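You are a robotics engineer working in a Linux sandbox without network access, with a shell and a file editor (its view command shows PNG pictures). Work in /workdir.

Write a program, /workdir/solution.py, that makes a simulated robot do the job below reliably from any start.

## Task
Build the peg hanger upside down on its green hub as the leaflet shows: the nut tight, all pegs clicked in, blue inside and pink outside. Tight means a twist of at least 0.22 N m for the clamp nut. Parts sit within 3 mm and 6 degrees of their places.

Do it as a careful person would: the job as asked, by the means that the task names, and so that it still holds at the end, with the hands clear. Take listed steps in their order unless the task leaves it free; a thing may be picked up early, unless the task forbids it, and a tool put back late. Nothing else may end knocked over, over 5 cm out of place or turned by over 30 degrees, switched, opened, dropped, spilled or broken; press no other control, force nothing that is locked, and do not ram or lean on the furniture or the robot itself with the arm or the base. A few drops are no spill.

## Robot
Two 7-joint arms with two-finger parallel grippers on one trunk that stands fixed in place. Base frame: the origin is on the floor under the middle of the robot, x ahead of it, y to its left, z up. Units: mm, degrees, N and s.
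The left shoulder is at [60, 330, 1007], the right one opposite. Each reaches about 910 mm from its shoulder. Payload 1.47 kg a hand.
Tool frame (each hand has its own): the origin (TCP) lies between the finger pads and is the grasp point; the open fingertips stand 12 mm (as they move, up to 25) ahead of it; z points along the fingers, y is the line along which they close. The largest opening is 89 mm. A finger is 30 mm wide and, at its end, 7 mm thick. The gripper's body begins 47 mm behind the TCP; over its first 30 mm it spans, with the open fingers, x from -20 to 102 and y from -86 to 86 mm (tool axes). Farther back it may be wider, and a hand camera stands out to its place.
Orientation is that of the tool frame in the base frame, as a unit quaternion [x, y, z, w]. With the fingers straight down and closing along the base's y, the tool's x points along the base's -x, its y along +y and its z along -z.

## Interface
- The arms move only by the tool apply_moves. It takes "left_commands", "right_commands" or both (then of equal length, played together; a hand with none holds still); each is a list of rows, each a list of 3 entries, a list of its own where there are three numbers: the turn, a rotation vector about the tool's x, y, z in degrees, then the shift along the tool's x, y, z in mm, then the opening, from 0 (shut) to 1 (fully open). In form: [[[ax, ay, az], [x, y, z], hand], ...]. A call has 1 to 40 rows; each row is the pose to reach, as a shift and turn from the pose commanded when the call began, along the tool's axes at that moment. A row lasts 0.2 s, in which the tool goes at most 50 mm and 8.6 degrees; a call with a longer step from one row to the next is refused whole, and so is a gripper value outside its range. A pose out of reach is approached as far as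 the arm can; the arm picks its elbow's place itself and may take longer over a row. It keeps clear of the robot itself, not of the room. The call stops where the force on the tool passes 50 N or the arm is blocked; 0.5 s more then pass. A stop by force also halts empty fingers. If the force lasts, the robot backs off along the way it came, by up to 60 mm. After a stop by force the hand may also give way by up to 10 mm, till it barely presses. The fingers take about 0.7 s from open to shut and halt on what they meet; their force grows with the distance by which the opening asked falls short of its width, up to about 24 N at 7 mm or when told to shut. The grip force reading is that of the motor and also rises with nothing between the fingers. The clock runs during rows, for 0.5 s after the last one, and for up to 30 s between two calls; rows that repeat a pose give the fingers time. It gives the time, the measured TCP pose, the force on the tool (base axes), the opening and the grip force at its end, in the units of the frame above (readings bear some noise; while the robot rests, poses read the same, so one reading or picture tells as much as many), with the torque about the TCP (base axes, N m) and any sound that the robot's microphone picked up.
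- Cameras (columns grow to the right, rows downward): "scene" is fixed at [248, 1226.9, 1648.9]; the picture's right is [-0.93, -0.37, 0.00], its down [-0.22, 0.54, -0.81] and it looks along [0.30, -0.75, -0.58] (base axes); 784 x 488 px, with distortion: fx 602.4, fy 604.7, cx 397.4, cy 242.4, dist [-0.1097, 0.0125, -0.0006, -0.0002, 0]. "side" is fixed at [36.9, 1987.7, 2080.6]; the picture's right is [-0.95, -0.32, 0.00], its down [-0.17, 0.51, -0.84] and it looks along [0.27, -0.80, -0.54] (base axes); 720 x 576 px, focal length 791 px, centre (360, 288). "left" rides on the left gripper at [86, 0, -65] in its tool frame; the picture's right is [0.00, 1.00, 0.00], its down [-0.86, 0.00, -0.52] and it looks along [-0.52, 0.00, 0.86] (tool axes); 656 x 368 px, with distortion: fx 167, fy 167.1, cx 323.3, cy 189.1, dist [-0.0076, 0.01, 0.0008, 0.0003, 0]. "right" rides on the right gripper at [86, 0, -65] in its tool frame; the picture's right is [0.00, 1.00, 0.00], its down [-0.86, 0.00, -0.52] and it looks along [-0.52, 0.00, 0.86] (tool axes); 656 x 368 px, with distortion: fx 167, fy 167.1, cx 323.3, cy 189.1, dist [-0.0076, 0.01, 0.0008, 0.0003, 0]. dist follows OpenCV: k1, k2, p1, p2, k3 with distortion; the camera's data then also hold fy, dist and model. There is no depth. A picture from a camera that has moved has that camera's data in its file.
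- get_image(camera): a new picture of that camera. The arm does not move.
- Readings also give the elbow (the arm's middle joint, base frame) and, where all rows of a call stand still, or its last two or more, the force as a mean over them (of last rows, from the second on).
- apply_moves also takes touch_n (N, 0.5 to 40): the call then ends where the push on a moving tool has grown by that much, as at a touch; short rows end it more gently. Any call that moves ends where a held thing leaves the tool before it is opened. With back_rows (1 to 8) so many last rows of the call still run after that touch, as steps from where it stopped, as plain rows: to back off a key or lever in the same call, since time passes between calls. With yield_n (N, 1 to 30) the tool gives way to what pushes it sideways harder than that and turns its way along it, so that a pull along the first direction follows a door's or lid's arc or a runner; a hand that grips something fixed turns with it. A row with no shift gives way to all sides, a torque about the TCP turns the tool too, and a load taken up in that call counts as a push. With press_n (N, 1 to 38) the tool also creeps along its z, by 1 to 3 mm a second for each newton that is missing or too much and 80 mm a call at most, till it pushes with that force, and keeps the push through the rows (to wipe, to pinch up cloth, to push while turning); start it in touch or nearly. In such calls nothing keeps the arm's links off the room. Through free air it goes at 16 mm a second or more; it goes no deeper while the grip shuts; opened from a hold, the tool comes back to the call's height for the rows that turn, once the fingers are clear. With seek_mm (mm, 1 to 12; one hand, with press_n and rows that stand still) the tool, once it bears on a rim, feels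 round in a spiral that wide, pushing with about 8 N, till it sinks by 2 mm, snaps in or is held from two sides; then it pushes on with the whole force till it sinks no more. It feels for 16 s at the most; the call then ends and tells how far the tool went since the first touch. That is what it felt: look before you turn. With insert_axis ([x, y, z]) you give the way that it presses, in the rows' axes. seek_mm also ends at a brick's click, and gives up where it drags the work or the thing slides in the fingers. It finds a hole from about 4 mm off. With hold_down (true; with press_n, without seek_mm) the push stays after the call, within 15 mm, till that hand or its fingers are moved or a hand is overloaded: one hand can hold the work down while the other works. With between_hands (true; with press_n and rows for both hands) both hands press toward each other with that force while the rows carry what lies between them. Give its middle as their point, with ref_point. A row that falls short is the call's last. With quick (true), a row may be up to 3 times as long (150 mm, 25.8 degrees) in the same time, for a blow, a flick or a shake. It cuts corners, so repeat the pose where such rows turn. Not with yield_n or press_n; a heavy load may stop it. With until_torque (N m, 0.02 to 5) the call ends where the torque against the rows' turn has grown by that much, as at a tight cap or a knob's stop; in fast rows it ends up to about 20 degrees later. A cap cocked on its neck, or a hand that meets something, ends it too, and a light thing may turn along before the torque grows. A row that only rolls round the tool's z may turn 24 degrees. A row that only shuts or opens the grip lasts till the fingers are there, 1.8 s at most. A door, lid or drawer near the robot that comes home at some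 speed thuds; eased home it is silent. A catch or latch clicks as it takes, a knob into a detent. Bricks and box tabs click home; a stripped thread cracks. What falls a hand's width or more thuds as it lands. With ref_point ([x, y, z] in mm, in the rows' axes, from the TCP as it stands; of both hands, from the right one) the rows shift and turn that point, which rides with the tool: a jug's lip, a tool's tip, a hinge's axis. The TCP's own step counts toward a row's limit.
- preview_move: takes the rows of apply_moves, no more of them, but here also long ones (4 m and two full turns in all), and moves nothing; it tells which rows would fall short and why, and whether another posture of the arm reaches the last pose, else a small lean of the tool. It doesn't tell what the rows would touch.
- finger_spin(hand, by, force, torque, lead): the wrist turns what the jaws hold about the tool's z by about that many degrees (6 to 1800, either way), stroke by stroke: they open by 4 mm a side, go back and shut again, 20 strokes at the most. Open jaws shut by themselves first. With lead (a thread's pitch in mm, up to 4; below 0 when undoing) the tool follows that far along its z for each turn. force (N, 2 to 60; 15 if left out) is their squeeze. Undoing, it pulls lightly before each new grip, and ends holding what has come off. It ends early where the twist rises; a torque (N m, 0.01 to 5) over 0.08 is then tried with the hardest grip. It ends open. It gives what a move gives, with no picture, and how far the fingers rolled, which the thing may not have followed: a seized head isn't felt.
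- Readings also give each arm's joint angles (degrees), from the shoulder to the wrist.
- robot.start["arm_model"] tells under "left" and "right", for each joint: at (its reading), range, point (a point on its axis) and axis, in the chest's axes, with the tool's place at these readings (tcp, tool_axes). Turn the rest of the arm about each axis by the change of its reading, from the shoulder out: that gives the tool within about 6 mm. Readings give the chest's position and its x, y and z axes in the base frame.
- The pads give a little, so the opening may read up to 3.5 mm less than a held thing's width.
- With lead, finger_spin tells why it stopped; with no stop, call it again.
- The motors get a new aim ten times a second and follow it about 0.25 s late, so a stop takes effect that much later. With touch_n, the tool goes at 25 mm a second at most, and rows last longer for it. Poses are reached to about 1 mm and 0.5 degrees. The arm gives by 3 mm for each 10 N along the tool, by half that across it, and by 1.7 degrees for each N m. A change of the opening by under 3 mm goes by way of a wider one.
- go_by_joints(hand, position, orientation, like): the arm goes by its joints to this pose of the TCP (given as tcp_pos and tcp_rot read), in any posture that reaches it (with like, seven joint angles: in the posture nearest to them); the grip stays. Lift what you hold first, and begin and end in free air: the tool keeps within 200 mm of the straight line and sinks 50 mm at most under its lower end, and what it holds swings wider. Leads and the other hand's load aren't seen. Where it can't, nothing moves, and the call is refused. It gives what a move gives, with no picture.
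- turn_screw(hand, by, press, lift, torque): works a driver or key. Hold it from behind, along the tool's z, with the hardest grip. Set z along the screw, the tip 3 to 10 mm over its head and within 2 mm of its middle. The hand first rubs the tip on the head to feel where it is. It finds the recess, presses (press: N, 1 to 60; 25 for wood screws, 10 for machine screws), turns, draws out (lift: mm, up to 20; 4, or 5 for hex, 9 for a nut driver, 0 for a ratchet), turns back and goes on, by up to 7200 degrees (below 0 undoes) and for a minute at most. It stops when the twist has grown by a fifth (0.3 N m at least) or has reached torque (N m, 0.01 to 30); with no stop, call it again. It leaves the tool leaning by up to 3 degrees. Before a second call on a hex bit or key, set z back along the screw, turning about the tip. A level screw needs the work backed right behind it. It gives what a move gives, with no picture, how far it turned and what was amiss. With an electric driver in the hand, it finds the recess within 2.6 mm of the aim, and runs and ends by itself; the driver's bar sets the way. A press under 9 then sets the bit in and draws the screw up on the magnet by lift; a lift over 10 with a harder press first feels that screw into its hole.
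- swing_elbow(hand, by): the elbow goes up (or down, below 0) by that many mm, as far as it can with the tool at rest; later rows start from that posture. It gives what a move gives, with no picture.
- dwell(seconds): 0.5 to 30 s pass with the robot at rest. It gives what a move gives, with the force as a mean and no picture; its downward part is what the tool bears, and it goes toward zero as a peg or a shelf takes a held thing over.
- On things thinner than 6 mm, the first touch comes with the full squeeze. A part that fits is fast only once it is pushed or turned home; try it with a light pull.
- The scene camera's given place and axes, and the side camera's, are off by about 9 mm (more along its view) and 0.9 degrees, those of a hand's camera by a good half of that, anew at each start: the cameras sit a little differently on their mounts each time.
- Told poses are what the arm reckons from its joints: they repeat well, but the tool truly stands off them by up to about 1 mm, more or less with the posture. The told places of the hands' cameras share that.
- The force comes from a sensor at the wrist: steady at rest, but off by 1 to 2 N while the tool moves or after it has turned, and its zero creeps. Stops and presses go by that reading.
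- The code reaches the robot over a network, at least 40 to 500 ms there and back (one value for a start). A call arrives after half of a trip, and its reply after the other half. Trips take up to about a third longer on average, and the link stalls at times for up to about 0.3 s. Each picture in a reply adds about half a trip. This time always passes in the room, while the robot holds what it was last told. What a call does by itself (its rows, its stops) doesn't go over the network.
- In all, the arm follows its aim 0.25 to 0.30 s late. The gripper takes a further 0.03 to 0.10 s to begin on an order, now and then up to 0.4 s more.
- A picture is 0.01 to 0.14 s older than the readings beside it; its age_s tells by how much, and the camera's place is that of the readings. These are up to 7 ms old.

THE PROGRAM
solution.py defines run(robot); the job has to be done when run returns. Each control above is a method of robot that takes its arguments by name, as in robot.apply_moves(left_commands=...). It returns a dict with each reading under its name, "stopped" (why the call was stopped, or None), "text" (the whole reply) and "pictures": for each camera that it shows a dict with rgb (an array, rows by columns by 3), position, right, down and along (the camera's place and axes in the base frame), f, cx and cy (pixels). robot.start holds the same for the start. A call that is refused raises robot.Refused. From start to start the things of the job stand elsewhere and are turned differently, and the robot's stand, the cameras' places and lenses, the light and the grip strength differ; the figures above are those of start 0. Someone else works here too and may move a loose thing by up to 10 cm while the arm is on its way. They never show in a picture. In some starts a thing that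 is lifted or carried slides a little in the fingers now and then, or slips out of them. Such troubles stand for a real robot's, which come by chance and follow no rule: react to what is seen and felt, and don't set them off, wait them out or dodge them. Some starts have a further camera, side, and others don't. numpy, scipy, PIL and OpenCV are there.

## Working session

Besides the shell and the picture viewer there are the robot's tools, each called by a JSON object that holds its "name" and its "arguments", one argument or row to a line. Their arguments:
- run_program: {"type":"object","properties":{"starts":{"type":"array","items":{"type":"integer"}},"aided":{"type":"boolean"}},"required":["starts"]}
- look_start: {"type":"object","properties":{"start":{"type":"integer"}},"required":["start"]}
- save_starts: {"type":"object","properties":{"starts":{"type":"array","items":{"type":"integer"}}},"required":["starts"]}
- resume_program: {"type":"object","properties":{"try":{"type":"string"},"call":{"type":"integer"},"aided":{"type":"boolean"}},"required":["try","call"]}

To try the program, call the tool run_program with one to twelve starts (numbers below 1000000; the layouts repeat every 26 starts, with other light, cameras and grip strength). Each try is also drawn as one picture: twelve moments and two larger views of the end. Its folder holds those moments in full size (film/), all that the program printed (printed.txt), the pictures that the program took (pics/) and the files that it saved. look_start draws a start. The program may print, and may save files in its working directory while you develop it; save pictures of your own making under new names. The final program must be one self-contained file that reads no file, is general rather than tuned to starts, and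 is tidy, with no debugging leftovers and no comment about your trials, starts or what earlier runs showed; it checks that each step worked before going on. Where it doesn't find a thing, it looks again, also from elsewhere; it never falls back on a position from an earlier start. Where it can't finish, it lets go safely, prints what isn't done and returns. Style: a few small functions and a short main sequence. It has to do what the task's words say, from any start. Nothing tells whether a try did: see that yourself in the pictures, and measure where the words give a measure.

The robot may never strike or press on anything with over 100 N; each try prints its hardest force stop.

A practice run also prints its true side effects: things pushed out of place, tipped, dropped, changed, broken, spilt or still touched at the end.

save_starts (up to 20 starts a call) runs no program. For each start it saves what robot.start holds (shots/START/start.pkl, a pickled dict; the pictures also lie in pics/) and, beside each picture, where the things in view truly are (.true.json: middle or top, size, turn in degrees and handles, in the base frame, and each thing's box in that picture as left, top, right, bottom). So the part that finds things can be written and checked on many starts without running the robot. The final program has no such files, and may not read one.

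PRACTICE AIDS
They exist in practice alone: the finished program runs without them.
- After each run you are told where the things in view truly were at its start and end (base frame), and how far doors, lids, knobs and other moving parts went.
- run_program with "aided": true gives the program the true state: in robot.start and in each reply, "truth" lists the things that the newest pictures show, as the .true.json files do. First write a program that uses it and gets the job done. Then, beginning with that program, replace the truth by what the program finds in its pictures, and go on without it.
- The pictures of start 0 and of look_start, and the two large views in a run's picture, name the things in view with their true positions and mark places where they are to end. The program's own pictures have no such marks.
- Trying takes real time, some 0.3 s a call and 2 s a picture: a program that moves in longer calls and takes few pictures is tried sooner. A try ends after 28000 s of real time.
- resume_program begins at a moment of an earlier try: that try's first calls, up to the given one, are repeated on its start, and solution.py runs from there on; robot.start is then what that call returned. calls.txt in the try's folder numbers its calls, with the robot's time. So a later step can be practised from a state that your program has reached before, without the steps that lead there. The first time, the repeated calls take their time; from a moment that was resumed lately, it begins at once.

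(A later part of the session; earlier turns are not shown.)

{"name": "run_program", "arguments": {
  "starts": [194,195,196,197,198,199,200,201,202,203,204,205]
}}

```text
start 194: the program ran to its end; ended at 1379 s after 595 calls; force stops 0; side effects: none; picture: runs/041_start194/film.png
truly, at the start (base frame, mm): hanger arm middle [476.0, 253.0, 727.0], turned 97.0 degrees; hanger arm middle [733.0, 113.0, 727.0], turned 76.0 degrees; hanger arm middle [471.0, 488.0, 727.0], turned -102.0 degrees; hanger arm middle [609.0, 190.0, 727.0], turned -22.0 degrees; hanger arm middle [679.0, 347.0, 727.0], turned -44.0 degrees; swivel peg middle [532.0, -235.0, 767.0], turned 0.0 degrees; swivel peg middle [580.0, -235.0, 767.0], turned 0.0 degrees; swivel peg middle [628.0, -295.0, 767.0], turned 0.0 degrees; swivel peg middle [676.0, -235.0, 767.0], turned 0.0 degrees; swivel peg middle [532.0, -295.0, 767.0], turned 0.0 degrees; swivel peg middle [724.0, -295.0, 767.0], turned 0.0 degrees; swivel peg middle [628.0, -235.0, 767.0], turned 0.0 degrees; swivel peg middle [724.0, -235.0, 767.0], turned 0.0 degrees; swivel peg middle [676.0, -295.0, 767.0], turned 0.0 degrees; swivel peg middle [580.0, -295.0, 767.0], turned 0.0 degrees; clamp nut middle [615.0, -120.0, 731.0], turned 47.0 degrees
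truly, at the end (base frame, mm): hanger arm middle [672.0, 139.0, 801.0], turned 72.0 degrees; hanger arm middle [567.0, -4.0, 801.0], turned -144.0 degrees; hanger arm middle [672.0, -39.0, 801.0], turned -72.0 degrees; hanger arm middle [737.0, 50.0, 801.0], turned 0.0 degrees; hanger arm middle [568.0, 106.0, 801.0], turned 144.0 degrees; swivel peg middle [674.0, 145.0, 840.0], turned 71.0 degrees; swivel peg middle [801.0, 49.0, 840.0], turned -1.0 degrees; swivel peg middle [563.0, 110.0, 840.0], turned 143.0 degrees; swivel peg middle [515.0, -42.0, 840.0], turned 36.0 degrees; swivel peg middle [743.0, 50.0, 840.0], turned -1.0 degrees; swivel peg middle [516.0, 144.0, 840.0], turned -36.0 degrees; swivel peg middle [562.0, -8.0, 840.0], turned 36.0 degrees; swivel peg middle [693.0, -100.0, 840.0], turned -71.0 degrees; swivel peg middle [674.0, -45.0, 840.0], turned -71.0 degrees; swivel peg middle [692.0, 200.0, 840.0], turned -107.0 degrees; clamp nut middle [643.0, 50.0, 817.0], turned 29.0 degrees
The peg hanger is built.

start 195: the program ran to its end; ended at 1251 s after 616 calls; force stops 0; side effects: none; picture: runs/041_start195/film.png
truly, at the start (base frame, mm): hanger arm middle [530.0, 357.0, 727.0], turned 120.0 degrees; hanger arm middle [771.0, 404.0, 727.0], turned 93.0 degrees; hanger arm middle [613.0, 464.0, 727.0], turned 91.0 degrees; hanger arm middle [670.0, 496.0, 727.0], turned 92.0 degrees; hanger arm middle [720.0, 459.0, 727.0], turned 84.0 degrees; swivel peg middle [532.0, -135.0, 767.0], turned 0.0 degrees; swivel peg middle [580.0, -135.0, 767.0], turned 0.0 degrees; swivel peg middle [628.0, -195.0, 767.0], turned 0.0 degrees; swivel peg middle [676.0, -135.0, 767.0], turned 0.0 degrees; swivel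 peg middle [532.0, -195.0, 767.0], turned 0.0 degrees; swivel peg middle [724.0, -195.0, 767.0], turned 0.0 degrees; swivel peg middle [628.0, -135.0, 767.0], turned 0.0 degrees; swivel peg middle [724.0, -135.0, 767.0], turned 0.0 degrees; swivel peg middle [676.0, -195.0, 767.0], turned 0.0 degrees; swivel peg middle [580.0, -195.0, 767.0], turned 0.0 degrees; clamp nut middle [572.0, -345.0, 731.0], turned -118.0 degrees
truly, at the end (base frame, mm): hanger arm middle [672.0, 62.0, 801.0], turned -72.0 degrees; hanger arm middle [568.0, 206.0, 801.0], turned 144.0 degrees; hanger arm middle [568.0, 96.0, 801.0], turned -144.0 degrees; hanger arm middle [673.0, 240.0, 801.0], turned 72.0 degrees; hanger arm middle [737.0, 151.0, 801.0], turned 0.0 degrees; swivel peg middle [674.0, 56.0, 840.0], turned -72.0 degrees; swivel peg middle [693.0, 301.0, 840.0], turned 73.0 degrees; swivel peg middle [675.0, 246.0, 840.0], turned 71.0 degrees; swivel peg middle [802.0, 151.0, 840.0], turned 0.0 degrees; swivel peg middle [563.0, 210.0, 840.0], turned 144.0 degrees; swivel peg middle [515.0, 58.0, 840.0], turned 36.0 degrees; swivel peg middle [744.0, 151.0, 840.0], turned 0.0 degrees; swivel peg middle [692.0, 1.0, 840.0], turned 108.0 degrees; swivel peg middle [562.0, 92.0, 840.0], turned 36.0 degrees; swivel peg middle [516.0, 244.0, 840.0], turned -37.0 degrees; clamp nut middle [643.0, 151.0, 817.0], turned -134.0 degrees
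The peg hanger is built.

start 196: the program ran to its end; ended at 1719 s after 915 calls; force stops 0; side effects: none; picture: runs/041_start196/film.png
truly, at the start (base frame, mm): hanger arm middle [504.0, 348.0, 727.0], turned 76.0 degrees; hanger arm middle [800.0, 202.0, 727.0], turned -79.0 degrees; hanger arm middle [603.0, 109.0, 727.0], turned 86.0 degrees; hanger arm middle [618.0, 299.0, 727.0], turned 88.0 degrees; hanger arm middle [703.0, 289.0, 727.0], turned -99.0 degrees; swivel peg middle [532.0, -335.0, 767.0], turned 0.0 degrees; swivel peg middle [580.0, -335.0, 767.0], turned 0.0 degrees; swivel peg middle [628.0, -395.0, 767.0], turned 0.0 degrees; swivel peg middle [676.0, -335.0, 767.0], turned 0.0 degrees; swivel peg middle [532.0, -395.0, 767.0], turned 0.0 degrees; swivel peg middle [724.0, -395.0, 767.0], turned 0.0 degrees; swivel peg middle [628.0, -335.0, 767.0], turned 0.0 degrees; swivel peg middle [724.0, -335.0, 767.0], turned 0.0 degrees; swivel peg middle [676.0, -395.0, 767.0], turned 0.0 degrees; swivel peg middle [580.0, -395.0, 767.0], turned 0.0 degrees; clamp nut middle [525.0, -49.0, 731.0], turned -86.0 degrees
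truly, at the end (base frame, mm): hanger arm middle [567.0, -105.0, 801.0], turned -144.0 degrees; hanger arm middle [736.0, -50.0, 801.0], turned 1.0 degrees; hanger arm middle [672.0, -138.0, 801.0], turned -72.0 degrees; hanger arm middle [568.0, 5.0, 801.0], turned 144.0 degrees; hanger arm middle [672.0, 39.0, 801.0], turned 72.0 degrees; swivel peg middle [674.0, 45.0, 840.0], turned -108.0 degrees; swivel peg middle [692.0, 100.0, 840.0], turned 72.0 degrees; swivel peg middle [562.0, -109.0, 840.0], turned -144.0 degrees; swivel peg middle [693.0, -200.0, 840.0], turned 108.0 degrees; swivel peg middle [562.0, 8.0, 840.0], turned 145.0 degrees; swivel peg middle [515.0, 42.0, 840.0], turned 144.0 degrees; swivel peg middle [743.0, -50.0, 840.0], turned 180.0 degrees; swivel peg middle [515.0, -143.0, 840.0], turned -145.0 degrees; swivel peg middle [674.0, -145.0, 840.0], turned -72.0 degrees; swivel peg middle [801.0, -49.0, 840.0], turned -179.0 degrees; clamp nut middle [643.0, -50.0, 817.0], turned -96.0 degrees
Looking again: a part slipped out of the fingers.
The peg hanger is built.

start 197: the program ran to its end; ended at 1409 s after 751 calls; force stops 0; side effects: none; picture: runs/041_start197/film.png
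truly, at the start (base frame, mm): hanger arm middle [466.0, 60.0, 727.0], turned 72.0 degrees; hanger arm middle [582.0, 206.0, 727.0], turned -127.0 degrees; hanger arm middle [793.0, 19.0, 727.0], turned 125.0 degrees; hanger arm middle [672.0, 243.0, 727.0], turned -100.0 degrees; hanger arm middle [765.0, 348.0, 727.0], turned 80.0 degrees; swivel peg middle [532.0, -335.0, 767.0], turned 0.0 degrees; swivel peg middle [580.0, -335.0, 767.0], turned 0.0 degrees; swivel peg middle [628.0, -395.0, 767.0], turned 0.0 degrees; swivel peg middle [676.0, -335.0, 767.0], turned 0.0 degrees; swivel peg middle [532.0, -395.0, 767.0], turned 0.0 degrees; swivel peg middle [724.0, -395.0, 767.0], turned 0.0 degrees; swivel peg middle [628.0, -335.0, 767.0], turned 0.0 degrees; swivel peg middle [724.0, -335.0, 767.0], turned 0.0 degrees; swivel peg middle [676.0, -395.0, 767.0], turned 0.0 degrees; swivel peg middle [580.0, -395.0, 767.0], turned 0.0 degrees; clamp nut middle [616.0, -188.0, 731.0], turned 155.0 degrees
truly, at the end (base frame, mm): hanger arm middle [671.0, -140.0, 801.0], turned -72.0 degrees; hanger arm middle [736.0, -50.0, 801.0], turned 0.0 degrees; hanger arm middle [567.0, -105.0, 801.0], turned -144.0 degrees; hanger arm middle [568.0, 5.0, 801.0], turned 144.0 degrees; hanger arm middle [672.0, 38.0, 801.0], turned 72.0 degrees; swivel peg middle [743.0, -50.0, 840.0], turned -180.0 degrees; swivel peg middle [691.0, -201.0, 840.0], turned -71.0 degrees; swivel peg middle [673.0, -146.0, 840.0], turned -72.0 degrees; swivel peg middle [691.0, 100.0, 840.0], turned 72.0 degrees; swivel peg middle [562.0, 8.0, 840.0], turned 144.0 degrees; swivel peg middle [514.0, -143.0, 840.0], turned -144.0 degrees; swivel peg middle [673.0, 44.0, 840.0],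 turned -108.0 degrees; swivel peg middle [515.0, 42.0, 840.0], turned 144.0 degrees; swivel peg middle [561.0, -109.0, 840.0], turned -145.0 degrees; swivel peg middle [801.0, -50.0, 840.0], turned 1.0 degrees; clamp nut middle [643.0, -50.0, 817.0], turned 138.0 degrees
Looking again: a part slipped out of the fingers.
The peg hanger is built.

start 198: the program ran to its end; ended at 1224 s after 664 calls; force stops 0; side effects: none; picture: runs/041_start198/film.png
truly, at the start (base frame, mm): hanger arm middle [523.0, 516.0, 727.0], turned 98.0 degrees; hanger arm middle [541.0, 364.0, 727.0], turned -158.0 degrees; hanger arm middle [665.0, 454.0, 727.0], turned 87.0 degrees; hanger arm middle [742.0, 123.0, 727.0], turned 89.0 degrees; hanger arm middle [774.0, 331.0, 727.0], turned 85.0 degrees; swivel peg middle [532.0, -235.0, 767.0], turned 0.0 degrees; swivel peg middle [580.0, -235.0, 767.0], turned 0.0 degrees; swivel peg middle [628.0, -295.0, 767.0], turned 0.0 degrees; swivel peg middle [676.0, -235.0, 767.0], turned 0.0 degrees; swivel peg middle [532.0, -295.0, 767.0], turned 0.0 degrees; swivel peg middle [724.0, -295.0, 767.0], turned 0.0 degrees; swivel peg middle [628.0, -235.0, 767.0], turned 0.0 degrees; swivel peg middle [724.0, -235.0, 767.0], turned 0.0 degrees; swivel peg middle [676.0, -295.0, 767.0], turned 0.0 degrees; swivel peg middle [580.0, -295.0, 767.0], turned 0.0 degrees; clamp nut middle [564.0, 181.0, 731.0], turned 57.0 degrees
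truly, at the end (base frame, mm): hanger arm middle [736.0, 51.0, 801.0], turned 0.0 degrees; hanger arm middle [672.0, -39.0, 801.0], turned -72.0 degrees; hanger arm middle [568.0, 106.0, 801.0], turned 144.0 degrees; hanger arm middle [567.0, -3.0, 801.0], turned -145.0 degrees; hanger arm middle [673.0, 139.0, 801.0], turned 72.0 degrees; swivel peg middle [743.0, 51.0, 840.0], turned -1.0 degrees; swivel peg middle [801.0, 51.0, 840.0], turned 1.0 degrees; swivel peg middle [562.0, -7.0, 840.0], turned 36.0 degrees; swivel peg middle [515.0, -40.0, 840.0], turned 36.0 degrees; swivel peg middle [675.0, 145.0, 840.0], turned 70.0 degrees; swivel peg middle [692.0, -100.0, 840.0], turned -72.0 degrees; swivel peg middle [674.0, -45.0, 840.0], turned -73.0 degrees; swivel peg middle [516.0, 144.0, 840.0], turned 144.0 degrees; swivel peg middle [562.0, 110.0, 840.0], turned -37.0 degrees; swivel peg middle [693.0, 200.0, 840.0], turned -108.0 degrees; clamp nut middle [643.0, 50.0, 817.0], turned 8.0 degrees
The peg hanger is built.

start 199: the program ran to its end; ended at 2614 s after 1354 calls; force stops 0; side effects: none; picture: runs/041_start199/film.png
truly, at the start (base frame, mm): hanger arm middle [537.0, 173.0, 727.0], turned -170.0 degrees; hanger arm middle [552.0, 393.0, 727.0], turned -125.0 degrees; hanger arm middle [420.0, 282.0, 727.0], turned -90.0 degrees; hanger arm middle [718.0, 128.0, 727.0], turned -84.0 degrees; hanger arm middle [694.0, 394.0, 727.0], turned -132.0 degrees; swivel peg middle [482.0, -285.0, 767.0], turned 0.0 degrees; swivel peg middle [530.0, -285.0, 767.0], turned 0.0 degrees; swivel peg middle [578.0, -345.0, 767.0], turned 0.0 degrees; swivel peg middle [626.0, -285.0, 767.0], turned 0.0 degrees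; swivel peg middle [482.0, -345.0, 767.0], turned 0.0 degrees; swivel peg middle [674.0, -345.0, 767.0], turned 0.0 degrees; swivel peg middle [578.0, -285.0, 767.0], turned 0.0 degrees; swivel peg middle [674.0, -285.0, 767.0], turned 0.0 degrees; swivel peg middle [626.0, -345.0, 767.0], turned 0.0 degrees; swivel peg middle [530.0, -345.0, 767.0], turned 0.0 degrees; clamp nut middle [790.0, -83.0, 731.0], turned 92.0 degrees
truly, at the end (base frame, mm): hanger arm middle [623.0, -87.0, 801.0], turned -71.0 degrees; hanger arm middle [620.0, 90.0, 801.0], turned 74.0 degrees; hanger arm middle [433.0, -15.0, 727.0], turned -166.0 degrees; hanger arm middle [516.0, 54.0, 801.0], turned 145.0 degrees; hanger arm middle [686.0, 1.0, 801.0], turned 1.0 degrees; swivel peg middle [692.0, 2.0, 840.0], turned 180.0 degrees; swivel peg middle [530.0, -285.0, 767.0], turned 0.0 degrees; swivel peg middle [511.0, 58.0, 840.0], turned 145.0 degrees; swivel peg middle [626.0, -285.0, 767.0], turned 0.0 degrees; swivel peg middle [626.0, -345.0, 767.0], turned 26.0 degrees; swivel peg middle [674.0, -345.0, 767.0], turned 0.0 degrees; swivel peg middle [579.0, -345.0, 767.0], turned -153.0 degrees; swivel peg middle [674.0, -285.0, 767.0], turned 0.0 degrees; swivel peg middle [622.0, 96.0, 840.0], turned 73.0 degrees; swivel peg middle [530.0, -345.0, 767.0], turned 0.0 degrees; clamp nut middle [593.0, 1.0, 817.0], turned 86.0 degrees
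Looking again: the blue peg doesn't go into its place.
Looking again: the blue peg doesn't go into its place.
Looking again: the blue peg doesn't go into its place.
Looking again: the blue peg doesn't go into its place.
Looking again: the blue peg doesn't go into its place.
Looking again: the blue peg doesn't go into its place.
Looking again: the blue peg doesn't go into its place.
Looking again: the blue peg doesn't go into its place.
Stopped: a blue peg couldn't be fitted. Not fitted: 2 x blue peg, 5 x pink peg

start 200: the program ran to its end; ended at 1345 s after 648 calls; force stops 0; side effects: none; picture: runs/041_start200/film.png
truly, at the start (base frame, mm): hanger arm middle [504.0, 353.0, 727.0], turned -155.0 degrees; hanger arm middle [481.0, 533.0, 727.0], turned -101.0 degrees; hanger arm middle [626.0, 484.0, 727.0], turned 73.0 degrees; hanger arm middle [720.0, 301.0, 727.0], turned 97.0 degrees; hanger arm middle [755.0, 532.0, 727.0], turned -106.0 degrees; swivel peg middle [482.0, -135.0, 767.0], turned 0.0 degrees; swivel peg middle [530.0, -135.0, 767.0], turned 0.0 degrees; swivel peg middle [578.0, -195.0, 767.0], turned 0.0 degrees; swivel peg middle [626.0, -135.0, 767.0], turned 0.0 degrees; swivel peg middle [482.0, -195.0, 767.0], turned 0.0 degrees; swivel peg middle [674.0, -195.0, 767.0], turned 0.0 degrees; swivel peg middle [578.0, -135.0, 767.0], turned 0.0 degrees; swivel peg middle [674.0, -135.0, 767.0], turned 0.0 degrees; swivel peg middle [626.0, -195.0, 767.0], turned 0.0 degrees; swivel peg middle [530.0, -195.0, 767.0], turned 0.0 degrees; clamp nut middle [408.0, -157.0, 731.0], turned -88.0 degrees
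truly, at the end (base frame, mm): hanger arm middle [517.0, 95.0, 801.0], turned -144.0 degrees; hanger arm middle [517.0, 205.0, 801.0], turned 144.0 degrees; hanger arm middle [622.0, 239.0, 801.0], turned 72.0 degrees; hanger arm middle [686.0, 149.0, 801.0], turned 0.0 degrees; hanger arm middle [621.0, 61.0, 801.0], turned -72.0 degrees; swivel peg middle [624.0, 245.0, 840.0], turned 72.0 degrees; swivel peg middle [751.0, 149.0, 840.0], turned -179.0 degrees; swivel peg middle [512.0, 92.0, 840.0], turned 35.0 degrees; swivel peg middle [641.0, 0.0, 840.0], turned -71.0 degrees; swivel peg middle [693.0, 149.0, 840.0], turned 1.0 degrees; swivel peg middle [465.0, 243.0, 840.0], turned 144.0 degrees; swivel peg middle [623.0, 55.0, 840.0], turned 109.0 degrees; swivel peg middle [465.0, 58.0, 840.0], turned 36.0 degrees; swivel peg middle [512.0, 209.0, 840.0], turned 144.0 degrees; swivel peg middle [642.0, 300.0, 840.0], turned -108.0 degrees; clamp nut middle [593.0, 150.0, 817.0], turned -103.0 degrees
Looking again: a part slipped out of the fingers.
The peg hanger is built.

start 201: the program ran to its end; ended at 1241 s after 639 calls; force stops 0; side effects: none; picture: runs/041_start201/film.png
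truly, at the start (base frame, mm): hanger arm middle [384.0, -26.0, 727.0], turned 79.0 degrees; hanger arm middle [490.0, 175.0, 727.0], turned -121.0 degrees; hanger arm middle [413.0, 283.0, 727.0], turned -91.0 degrees; hanger arm middle [666.0, 140.0, 727.0], turned 86.0 degrees; hanger arm middle [669.0, 394.0, 727.0], turned -132.0 degrees; swivel peg middle [432.0, -285.0, 767.0], turned 0.0 degrees; swivel peg middle [480.0, -285.0, 767.0], turned 0.0 degrees; swivel peg middle [528.0, -345.0, 767.0], turned 0.0 degrees; swivel peg middle [576.0, -285.0, 767.0], turned 0.0 degrees; swivel peg middle [432.0, -345.0, 767.0], turned 0.0 degrees; swivel peg middle [624.0, -345.0, 767.0], turned 0.0 degrees; swivel peg middle [528.0, -285.0, 767.0], turned 0.0 degrees; swivel peg middle [624.0, -285.0, 767.0], turned 0.0 degrees; swivel peg middle [576.0, -345.0, 767.0], turned 0.0 degrees; swivel peg middle [480.0, -345.0, 767.0], turned 0.0 degrees; clamp nut middle [750.0, -63.0, 731.0], turned -15.0 degrees
truly, at the end (base frame, mm): hanger arm middle [571.0, -89.0, 801.0], turned -73.0 degrees; hanger arm middle [467.0, 55.0, 801.0], turned 144.0 degrees; hanger arm middle [468.0, -56.0, 801.0], turned -144.0 degrees; hanger arm middle [637.0, 0.0, 801.0], turned 1.0 degrees; hanger arm middle [572.0, 89.0, 801.0], turned 72.0 degrees; swivel peg middle [573.0, -95.0, 840.0], turned -72.0 degrees; swivel peg middle [701.0, 1.0, 840.0], turned -1.0 degrees; swivel peg middle [574.0, 95.0, 840.0], turned 73.0 degrees; swivel peg middle [591.0, -150.0, 840.0], turned -72.0 degrees; swivel peg middle [643.0, 1.0, 840.0], turned 0.0 degrees; swivel peg middle [415.0, 93.0, 840.0], turned 144.0 degrees; swivel peg middle [463.0, -60.0, 840.0], turned 37.0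 degrees; swivel peg middle [416.0, -94.0, 840.0], turned 36.0 degrees; swivel peg middle [462.0, 59.0, 840.0], turned 145.0 degrees; swivel peg middle [591.0, 151.0, 840.0], turned -108.0 degrees; clamp nut middle [543.0, 0.0, 817.0], turned -18.0 degrees
The peg hanger is built.

start 202: the program ran to its end; ended at 2396 s after 1456 calls; force stops 0; side effects: none; picture: runs/041_start202/film.png
truly, at the start (base frame, mm): hanger arm middle [563.0, 252.0, 727.0], turned 51.0 degrees; hanger arm middle [693.0, 343.0, 727.0], turned 66.0 degrees; hanger arm middle [862.0, 359.0, 727.0], turned -89.0 degrees; hanger arm middle [578.0, 521.0, 727.0], turned 146.0 degrees; hanger arm middle [780.0, 313.0, 727.0], turned -105.0 degrees; swivel peg middle [582.0, -185.0, 767.0], turned 0.0 degrees; swivel peg middle [630.0, -185.0, 767.0], turned 0.0 degrees; swivel peg middle [678.0, -245.0, 767.0], turned 0.0 degrees; swivel peg middle [726.0, -185.0, 767.0], turned 0.0 degrees; swivel peg middle [582.0, -245.0, 767.0], turned 0.0 degrees; swivel peg middle [774.0, -245.0, 767.0], turned 0.0 degrees; swivel peg middle [678.0, -185.0, 767.0], turned 0.0 degrees; swivel peg middle [774.0, -185.0, 767.0], turned 0.0 degrees; swivel peg middle [726.0, -245.0, 767.0], turned 0.0 degrees; swivel peg middle [630.0, -245.0, 767.0], turned 0.0 degrees; clamp nut middle [575.0, -76.0, 731.0], turned -91.0 degrees
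truly, at the end (base frame, mm): hanger arm middle [786.0, 101.0, 801.0], turned 1.0 degrees; hanger arm middle [616.0, 154.0, 801.0], turned 145.0 degrees; hanger arm middle [721.0, 189.0, 801.0], turned 73.0 degrees; hanger arm middle [722.0, 11.0, 801.0], turned -71.0 degrees; hanger arm middle [617.0, 45.0, 801.0], turned -144.0 degrees; swivel peg middle [722.0, 195.0, 840.0], turned 74.0 degrees; swivel peg middle [739.0, 251.0, 840.0], turned 72.0 degrees; swivel peg middle [724.0, 5.0, 840.0], turned -71.0 degrees; swivel peg middle [563.0, 191.0, 840.0], turned 145.0 degrees; swivel peg middle [611.0, 158.0, 840.0], turned -36.0 degrees; swivel peg middle [850.0, 102.0, 840.0], turned 180.0 degrees; swivel peg middle [792.0, 101.0, 840.0], turned 1.0 degrees; swivel peg middle [565.0, 7.0, 840.0], turned 36.0 degrees; swivel peg middle [612.0, 41.0, 840.0], turned 36.0 degrees; swivel peg middle [743.0, -50.0, 840.0], turned -73.0 degrees; clamp nut middle [693.0, 100.0, 817.0], turned -92.0 degrees
Looking again: a part slipped out of the fingers.
Looking again: a part slipped out of the fingers.
Looking again: no pink peg is found within reach.
Looking again: the fingers didn't get hold of the pink peg.
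Looking again: a part slipped out of the fingers.
Looking again: a part slipped out of the fingers.
The peg hanger is built.

start 203: the program ran to its end; ended at 1181 s after 656 calls; force stops 0; side effects: none; picture: runs/041_start203/film.png
truly, at the start (base frame, mm): hanger arm middle [527.0, 209.0, 727.0], turned -78.0 degrees; hanger arm middle [453.0, 255.0, 727.0], turned -96.0 degrees; hanger arm middle [595.0, 208.0, 727.0], turned 95.0 degrees; hanger arm middle [299.0, 395.0, 727.0], turned -104.0 degrees; hanger arm middle [397.0, 426.0, 727.0], turned -91.0 degrees; swivel peg middle [332.0, -235.0, 767.0], turned 0.0 degrees; swivel peg middle [380.0, -235.0, 767.0], turned 0.0 degrees; swivel peg middle [428.0, -295.0, 767.0], turned 0.0 degrees; swivel peg middle [476.0, -235.0, 767.0], turned 0.0 degrees; swivel peg middle [332.0, -295.0, 767.0], turned 0.0 degrees; swivel peg middle [524.0, -295.0, 767.0], turned 0.0 degrees; swivel peg middle [428.0, -235.0, 767.0], turned 0.0 degrees; swivel peg middle [524.0, -235.0, 767.0], turned 0.0 degrees; swivel peg middle [476.0, -295.0, 767.0], turned 0.0 degrees; swivel peg middle [380.0, -295.0, 767.0], turned 0.0 degrees; clamp nut middle [602.0, -135.0, 731.0], turned -82.0 degrees
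truly, at the end (base frame, mm): hanger arm middle [537.0, 51.0, 801.0], turned 1.0 degrees; hanger arm middle [472.0, 139.0, 801.0], turned 72.0 degrees; hanger arm middle [367.0, -4.0, 801.0], turned -145.0 degrees; hanger arm middle [472.0, -39.0, 801.0], turned -72.0 degrees; hanger arm middle [368.0, 105.0, 801.0], turned 144.0 degrees; swivel peg middle [543.0, 51.0, 840.0], turned 1.0 degrees; swivel peg middle [314.0, -41.0, 840.0], turned -144.0 degrees; swivel peg middle [474.0, 145.0, 840.0], turned 72.0 degrees; swivel peg middle [601.0, 52.0, 840.0], turned 1.0 degrees; swivel peg middle [474.0, -45.0, 840.0], turned -71.0 degrees; swivel peg middle [492.0, 200.0, 840.0], turned 72.0 degrees; swivel peg middle [362.0, -8.0, 840.0], turned -144.0 degrees; swivel peg middle [316.0, 143.0, 840.0], turned 144.0 degrees; swivel peg middle [363.0, 109.0, 840.0], turned 145.0 degrees; swivel peg middle [492.0, -100.0, 840.0], turned -72.0 degrees; clamp nut middle [443.0, 50.0, 817.0], turned -99.0 degrees
The peg hanger is built.

start 204: the program ran to its end; ended at 1270 s after 639 calls; force stops 0; side effects: none; picture: runs/041_start204/film.png
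truly, at the start (base frame, mm): hanger arm middle [588.0, 280.0, 727.0], turned 49.0 degrees; hanger arm middle [708.0, 125.0, 727.0], turned -82.0 degrees; hanger arm middle [712.0, 340.0, 727.0], turned 80.0 degrees; hanger arm middle [815.0, 259.0, 727.0], turned -60.0 degrees; hanger arm middle [823.0, -139.0, 727.0], turned -124.0 degrees; swivel peg middle [582.0, -335.0, 767.0], turned 0.0 degrees; swivel peg middle [630.0, -335.0, 767.0], turned 0.0 degrees; swivel peg middle [678.0, -395.0, 767.0], turned 0.0 degrees; swivel peg middle [726.0, -335.0, 767.0], turned 0.0 degrees; swivel peg middle [582.0, -395.0, 767.0], turned 0.0 degrees; swivel peg middle [774.0, -395.0, 767.0], turned 0.0 degrees; swivel peg middle [678.0, -335.0, 767.0], turned 0.0 degrees; swivel peg middle [774.0, -335.0, 767.0], turned 0.0 degrees; swivel peg middle [726.0, -395.0, 767.0], turned 0.0 degrees; swivel peg middle [630.0, -395.0, 767.0], turned 0.0 degrees; clamp nut middle [544.0, -29.0, 731.0], turned -120.0 degrees
truly, at the end (base frame, mm): hanger arm middle [722.0, 40.0, 801.0], turned 72.0 degrees; hanger arm middle [618.0, -104.0, 801.0], turned -144.0 degrees; hanger arm middle [617.0, 6.0, 801.0], turned 145.0 degrees; hanger arm middle [787.0, -49.0, 801.0], turned 0.0 degrees; hanger arm middle [723.0, -138.0, 801.0], turned -72.0 degrees; swivel peg middle [793.0, -49.0, 840.0], turned 0.0 degrees; swivel peg middle [851.0, -49.0, 840.0], turned 1.0 degrees; swivel peg middle [725.0, -144.0, 840.0], turned -72.0 degrees; swivel peg middle [565.0, 43.0, 840.0], turned 144.0 degrees; swivel peg middle [724.0, 46.0, 840.0], turned 72.0 degrees; swivel peg middle [566.0, -142.0, 840.0], turned -143.0 degrees; swivel peg middle [612.0, 10.0, 840.0], turned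 144.0 degrees; swivel peg middle [743.0, -199.0, 840.0], turned 108.0 degrees; swivel peg middle [613.0, -108.0, 840.0], turned -144.0 degrees; swivel peg middle [742.0, 101.0, 840.0], turned 70.0 degrees; clamp nut middle [693.0, -49.0, 817.0], turned -167.0 degrees
Looking again: a part slipped out of the fingers.
The peg hanger is built.

start 205: the program ran to its end; ended at 3076 s after 1891 calls; force stops 0; side effects: ph pink4 on the floor; picture: runs/041_start205/film.png
truly, at the start (base frame, mm): hanger arm middle [457.0, 316.0, 727.0], turned 99.0 degrees; hanger arm middle [607.0, 376.0, 727.0], turned -86.0 degrees; hanger arm middle [546.0, 414.0, 727.0], turned -75.0 degrees; hanger arm middle [782.0, 175.0, 727.0], turned -103.0 degrees; hanger arm middle [728.0, 350.0, 727.0], turned 118.0 degrees; swivel peg middle [532.0, -235.0, 767.0], turned 0.0 degrees; swivel peg middle [580.0, -235.0, 767.0], turned 0.0 degrees; swivel peg middle [628.0, -295.0, 767.0], turned 0.0 degrees; swivel peg middle [676.0, -235.0, 767.0], turned 0.0 degrees; swivel peg middle [532.0, -295.0, 767.0], turned 0.0 degrees; swivel peg middle [724.0, -295.0, 767.0], turned 0.0 degrees; swivel peg middle [628.0, -235.0, 767.0], turned 0.0 degrees; swivel peg middle [724.0, -235.0, 767.0], turned 0.0 degrees; swivel peg middle [676.0, -295.0, 767.0], turned 0.0 degrees; swivel peg middle [580.0, -295.0, 767.0], turned 0.0 degrees; clamp nut middle [542.0, 51.0, 731.0], turned 91.0 degrees
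truly, at the end (base frame, mm): hanger arm middle [736.0, 48.0, 801.0], turned -1.0 degrees; hanger arm middle [671.0, -40.0, 801.0], turned -72.0 degrees; hanger arm middle [572.0, 109.0, 801.0], turned 138.0 degrees; hanger arm middle [673.0, 138.0, 801.0], turned 72.0 degrees; hanger arm middle [566.0, -4.0, 801.0], turned -145.0 degrees; swivel peg middle [675.0, 144.0, 840.0], turned 72.0 degrees; swivel peg middle [800.0, 47.0, 840.0], turned -1.0 degrees; swivel peg middle [567.0, 113.0, 840.0], turned 137.0 degrees; swivel peg middle [693.0, 200.0, 840.0], turned -108.0 degrees; swivel peg middle [673.0, -46.0, 840.0], turned -72.0 degrees; swivel peg middle [514.0, -42.0, 840.0], turned 34.0 degrees; swivel peg middle [561.0, -8.0, 840.0], turned 35.0 degrees; swivel peg middle [524.0, 152.0, 840.0], turned 138.0 degrees; swivel peg middle [742.0, 48.0, 840.0], turned -1.0 degrees; swivel peg middle [182.0, 126.0, 7.0], turned -70.0 degrees; clamp nut middle [643.0, 50.0, 817.0], turned 80.0 degrees
Looking again: a part slipped out of the fingers.
Looking again: a part slipped out of the fingers.
Looking again: no pink peg is found within reach.
Looking again: no pink peg is found within reach.
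Looking again: no pink peg is found within reach.
Looking again: no pink peg is found within reach.
Looking again: no pink peg is found within reach.
Looking again: no pink peg is found within reach.
Looking again: no pink peg is found within reach.
Looking again: no pink peg is found within reach.
Stopped: a pink peg couldn't be fitted. Not fitted: 1 x pink peg
```

```bash
cd /workdir; ls runs | tail -30; cat runs/041_start199/printed.txt; ls runs/041_start199/pics | wc -l; wc -l runs/041_start199/calls.txt; head -c 6000 runs/041_start199/calls.txt
```

```text
037_start177
037_start179
037_start180
037_start181
038_start173
039_start181
040_start182
040_start183
040_start184
040_start185
040_start186
040_start187
040_start188
040_start189
040_start190
040_start191
040_start192
040_start193
041_start194
041_start195
041_start196
041_start197
041_start198
041_start199
041_start200
041_start201
041_start202
041_start203
041_start204
041_start205
Looking again: the blue peg doesn't go into its place.
Looking again: the blue peg doesn't go into its place.
Looking again: the blue peg doesn't go into its place.
Looking again: the blue peg doesn't go into its place.
Looking again: the blue peg doesn't go into its place.
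Looking again: the blue peg doesn't go into its place.
Looking again: the blue peg doesn't go into its place.
Looking again: the blue peg doesn't go into its place.
Stopped: a blue peg couldn't be fitted. Not fitted: 2 x blue peg, 5 x pink peg
434
1354 runs/041_start199/calls.txt
1 1.9 s go_by_joints
2 3.9 s go_by_joints
3 5.7 s go_by_joints
4 7.4 s go_by_joints
5 9.0 s go_by_joints
6 10.9 s go_by_joints
7 13.4 s go_by_joints
8 13.6 s get_image
9 15.9 s go_by_joints
10 17.5 s go_by_joints
11 17.7 s get_image
12 19.4 s go_by_joints
13 20.9 s go_by_joints
14 22.7 s go_by_joints
15 24.6 s go_by_joints
16 24.7 s get_image
17 27.1 s go_by_joints
18 28.5 s go_by_joints
19 28.7 s get_image
20 31.4 s go_by_joints
21 33.6 s go_by_joints
22 33.8 s get_image
23 36.0 s go_by_joints
24 37.9 s go_by_joints
25 39.8 s go_by_joints
26 40.9 s apply_moves
27 41.1 s get_image
28 42.8 s go_by_joints
29 44.3 s go_by_joints
30 44.5 s get_image
31 46.1 s apply_moves
32 48.8 s go_by_joints
33 50.8 s go_by_joints
34 52.3 s apply_moves
35 52.5 s get_image
36 54.2 s apply_moves
37 56.1 s go_by_joints
38 58.0 s go_by_joints
39 59.5 s apply_moves
40 59.7 s get_image
41 61.3 s go_by_joints
42 62.8 s go_by_joints
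43 63.0 s get_image
44 64.6 s go_by_joints
45 64.8 s get_image
46 66.7 s go_by_joints
47 68.5 s go_by_joints
48 70.3 s go_by_joints
49 72.2 s go_by_joints
50 73.8 s go_by_joints
51 75.5 s go_by_joints
52 75.6 s get_image
53 76.8 s apply_moves
54 78.6 s go_by_joints
55 80.5 s go_by_joints
56 82.4 s go_by_joints
57 83.7 s apply_moves
58 83.9 s get_image
59 85.4 s go_by_joints
60 87.0 s go_by_joints
61 87.2 s get_image
62 88.8 s apply_moves
63 90.7 s go_by_joints
64 92.8 s go_by_joints
65 94.3 s apply_moves
66 94.5 s get_image
67 96.0 s apply_moves
68 98.2 s go_by_joints
69 100.1 s go_by_joints
70 101.6 s apply_moves
71 101.8 s get_image
72 103.5 s go_by_joints
73 105.0 s go_by_joints
74 105.1 s get_image
75 106.8 s go_by_joints
76 107.0 s get_image
77 118.1 s go_by_joints
78 120.0 s go_by_joints
79 121.9 s go_by_joints
80 122.2 s get_image
81 124.2 s go_by_joints
82 125.9 s go_by_joints
83 127.6 s go_by_joints
84 127.8 s get_image
85 129.7 s go_by_joints
86 131.5 s go_by_joints
87 133.3 s go_by_joints
88 133.6 s get_image
89 135.5 s go_by_joints
90 137.3 s go_by_joints
91 139.1 s go_by_joints
92 139.3 s get_image
93 141.3 s go_by_joints
94 143.2 s go_by_joints
95 145.2 s go_by_joints
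96 147.0 s go_by_joints
97 147.1 s get_image
98 149.2 s go_by_joints
99 151.0 s go_by_joints
100 152.8 s go_by_joints
101 153.0 s get_image
102 154.9 s go_by_joints
103 156.7 s go_by_joints
104 158.5 s go_by_joints
105 158.7 s get_image
106 160.6 s go_by_joints
107 162.4 s go_by_joints
108 164.2 s go_by_joints
109 164.3 s get_image
110 187.5 s go_by_joints
111 189.4 s go_by_joints
112 191.3 s go_by_joints
113 194.0 s go_by_joints
114 195.8 s go_by_joints
115 198.1 s apply_moves
116 198.3 s get_image
117 200.7 s apply_moves
118 201.8 s apply_moves
119 204.7 s apply_moves
120 205.9 s apply_moves
121 207.6 s go_by_joints
122 209.2 s go_by_joints
123 210.9 s go_by_joints
124 212.2 s apply_moves
125 212.4 s get_image
126 218.6 s apply_moves
127 219.7 s apply_moves
128 220.8 s apply_moves
129 221.8 s apply_moves
130 222.0 s get_image
131 225.2 s apply_moves
132 226.7 s go_by_joints
133 228.3 s apply_moves
134 228.5 s get_image
135 230.9 s apply_moves
136 232.0 s apply_moves
137 234.9 s apply_moves
138 236.2 s apply_moves
139 238.0 s go_by_joints
140 239.6 s go_by_joints
141 241.2 s go_by_joints
142 242.5 s apply_moves
143 242.8 s get_image
144 248.5 s apply_moves
145 249.9 s apply_moves
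146 251.4 s apply_moves
147 252.5 s apply_moves
148 252.8 s get_image
149 255.8 s apply_moves
150 257.9 s go_by_joints
151 259.8 s go_by_joints
152 261.5 s apply_moves
153 261.7 s get_image
154 265.0 s apply_moves
155 266.0 s go_by_joints
156 267.5 s apply_moves
157 267.6 s get_image
158 270.6 s apply_moves
159 271.8 s go_by_joints
160 273.3 s apply_moves
161 273.6 s get_image
162 276.1 s apply_moves
163 277.2 s apply_moves
164 280.1 s apply_moves
165 281.3 s apply_moves
166 282.8 s go_by_joints
167 285.0 s go_by_joints
168 287.1 s apply_moves
169 287.3 s get_image
170 293.2 s apply_moves
171 294.1 s apply_moves
172 295.2 s apply_moves
173 296.3 s apply_moves
174 296.5 s get_image
175 299.1 s apply_moves
176 301.7 s go_by_joints
177 304.2 s apply_moves
178 304.4 s get_image
179 307.2 s apply_moves
180 308.3 s apply_moves
181 311.2 s apply_moves
182 312.6 s apply_moves
183 314.4 s go_by_joints
184 316.2 s go_by_joints
185 317.9 s go_by_joints
186 319.1 s apply_moves
187 319.2 s get_image
188 325.5 s apply_moves
189 326.6 s apply_moves
190 327.7 s apply_moves
191 328.8 s apply_moves
192 329.0 s get_image
193 330.8 s apply_moves
194 332.5 s go_by_joints
195 334.2 s go_by_joints
196 336.0 s go_by_joints
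197 337.6 s apply_moves
198 337.8 s get_image
199 340.6 s apply_moves
200 341.7 s apply_moves
201 344.6 s apply_moves
202 346.4 s apply_moves
203 349.1 s go_by_joints
204 350.9 s go_by_joints
205 352.7 s go_by_joints
206 354.6 s go_by_joints
207 355.7 s apply_moves
208 355.9 s get_image
209 362.2 s apply_moves
210 363.3 s apply_moves
211 364.4 s apply_moves
212 365.5 s apply_moves
213 365.7 s get_image
214 367.1 s apply_moves
215 369.0 s go_by_joints
216 370.5 s apply_moves
217 370.6 s get_image
218 372.6 s go_by_joints
219 374.4 s go_by_joints
220 376.0 s go_by_joints
221 376.2 s get_image
222 378.0 s go_by_joints
223 379.6 s go_by_joints
224 381.4 s go_by_joints
225 381.6 s get_image
226 385.7 s go_by_joints
227 388.4 s go_by_joints
228 390.4 s go_by_joints
229 392.5 s go_by_joints
230 394.3 s go_by_joints
231 395.7 s apply_moves
232 395.9 s get_image
233 398.6 s apply_moves
234 399.6 s apply_moves
235 402.5 s apply_moves
236 403.8 s apply_moves
237 405.6 s go_by_joints
238 407.2 s go_by_joints
239 408.9 s go_by_joints
240 409.7 s apply_moves
241 413.1 s apply_moves
242 413.2 s get_image
243 416.6 s apply_moves
244 417.6 s apply_moves
245 418.7 s apply_moves
246 419.9 s apply_moves
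247 421.4 s go_by_joints
248 423.7 s go_by_joints
249 425.6 s go_by_joints
250 428.2 s go_by_joints
251 430.2 s go_by_joints
252 432.5 s apply_moves
253 432.7 s get_image
254 435.5 s apply_moves
255 436.6 s apply_moves
256 439.6 s apply_moves
257 440.8 s ap
```

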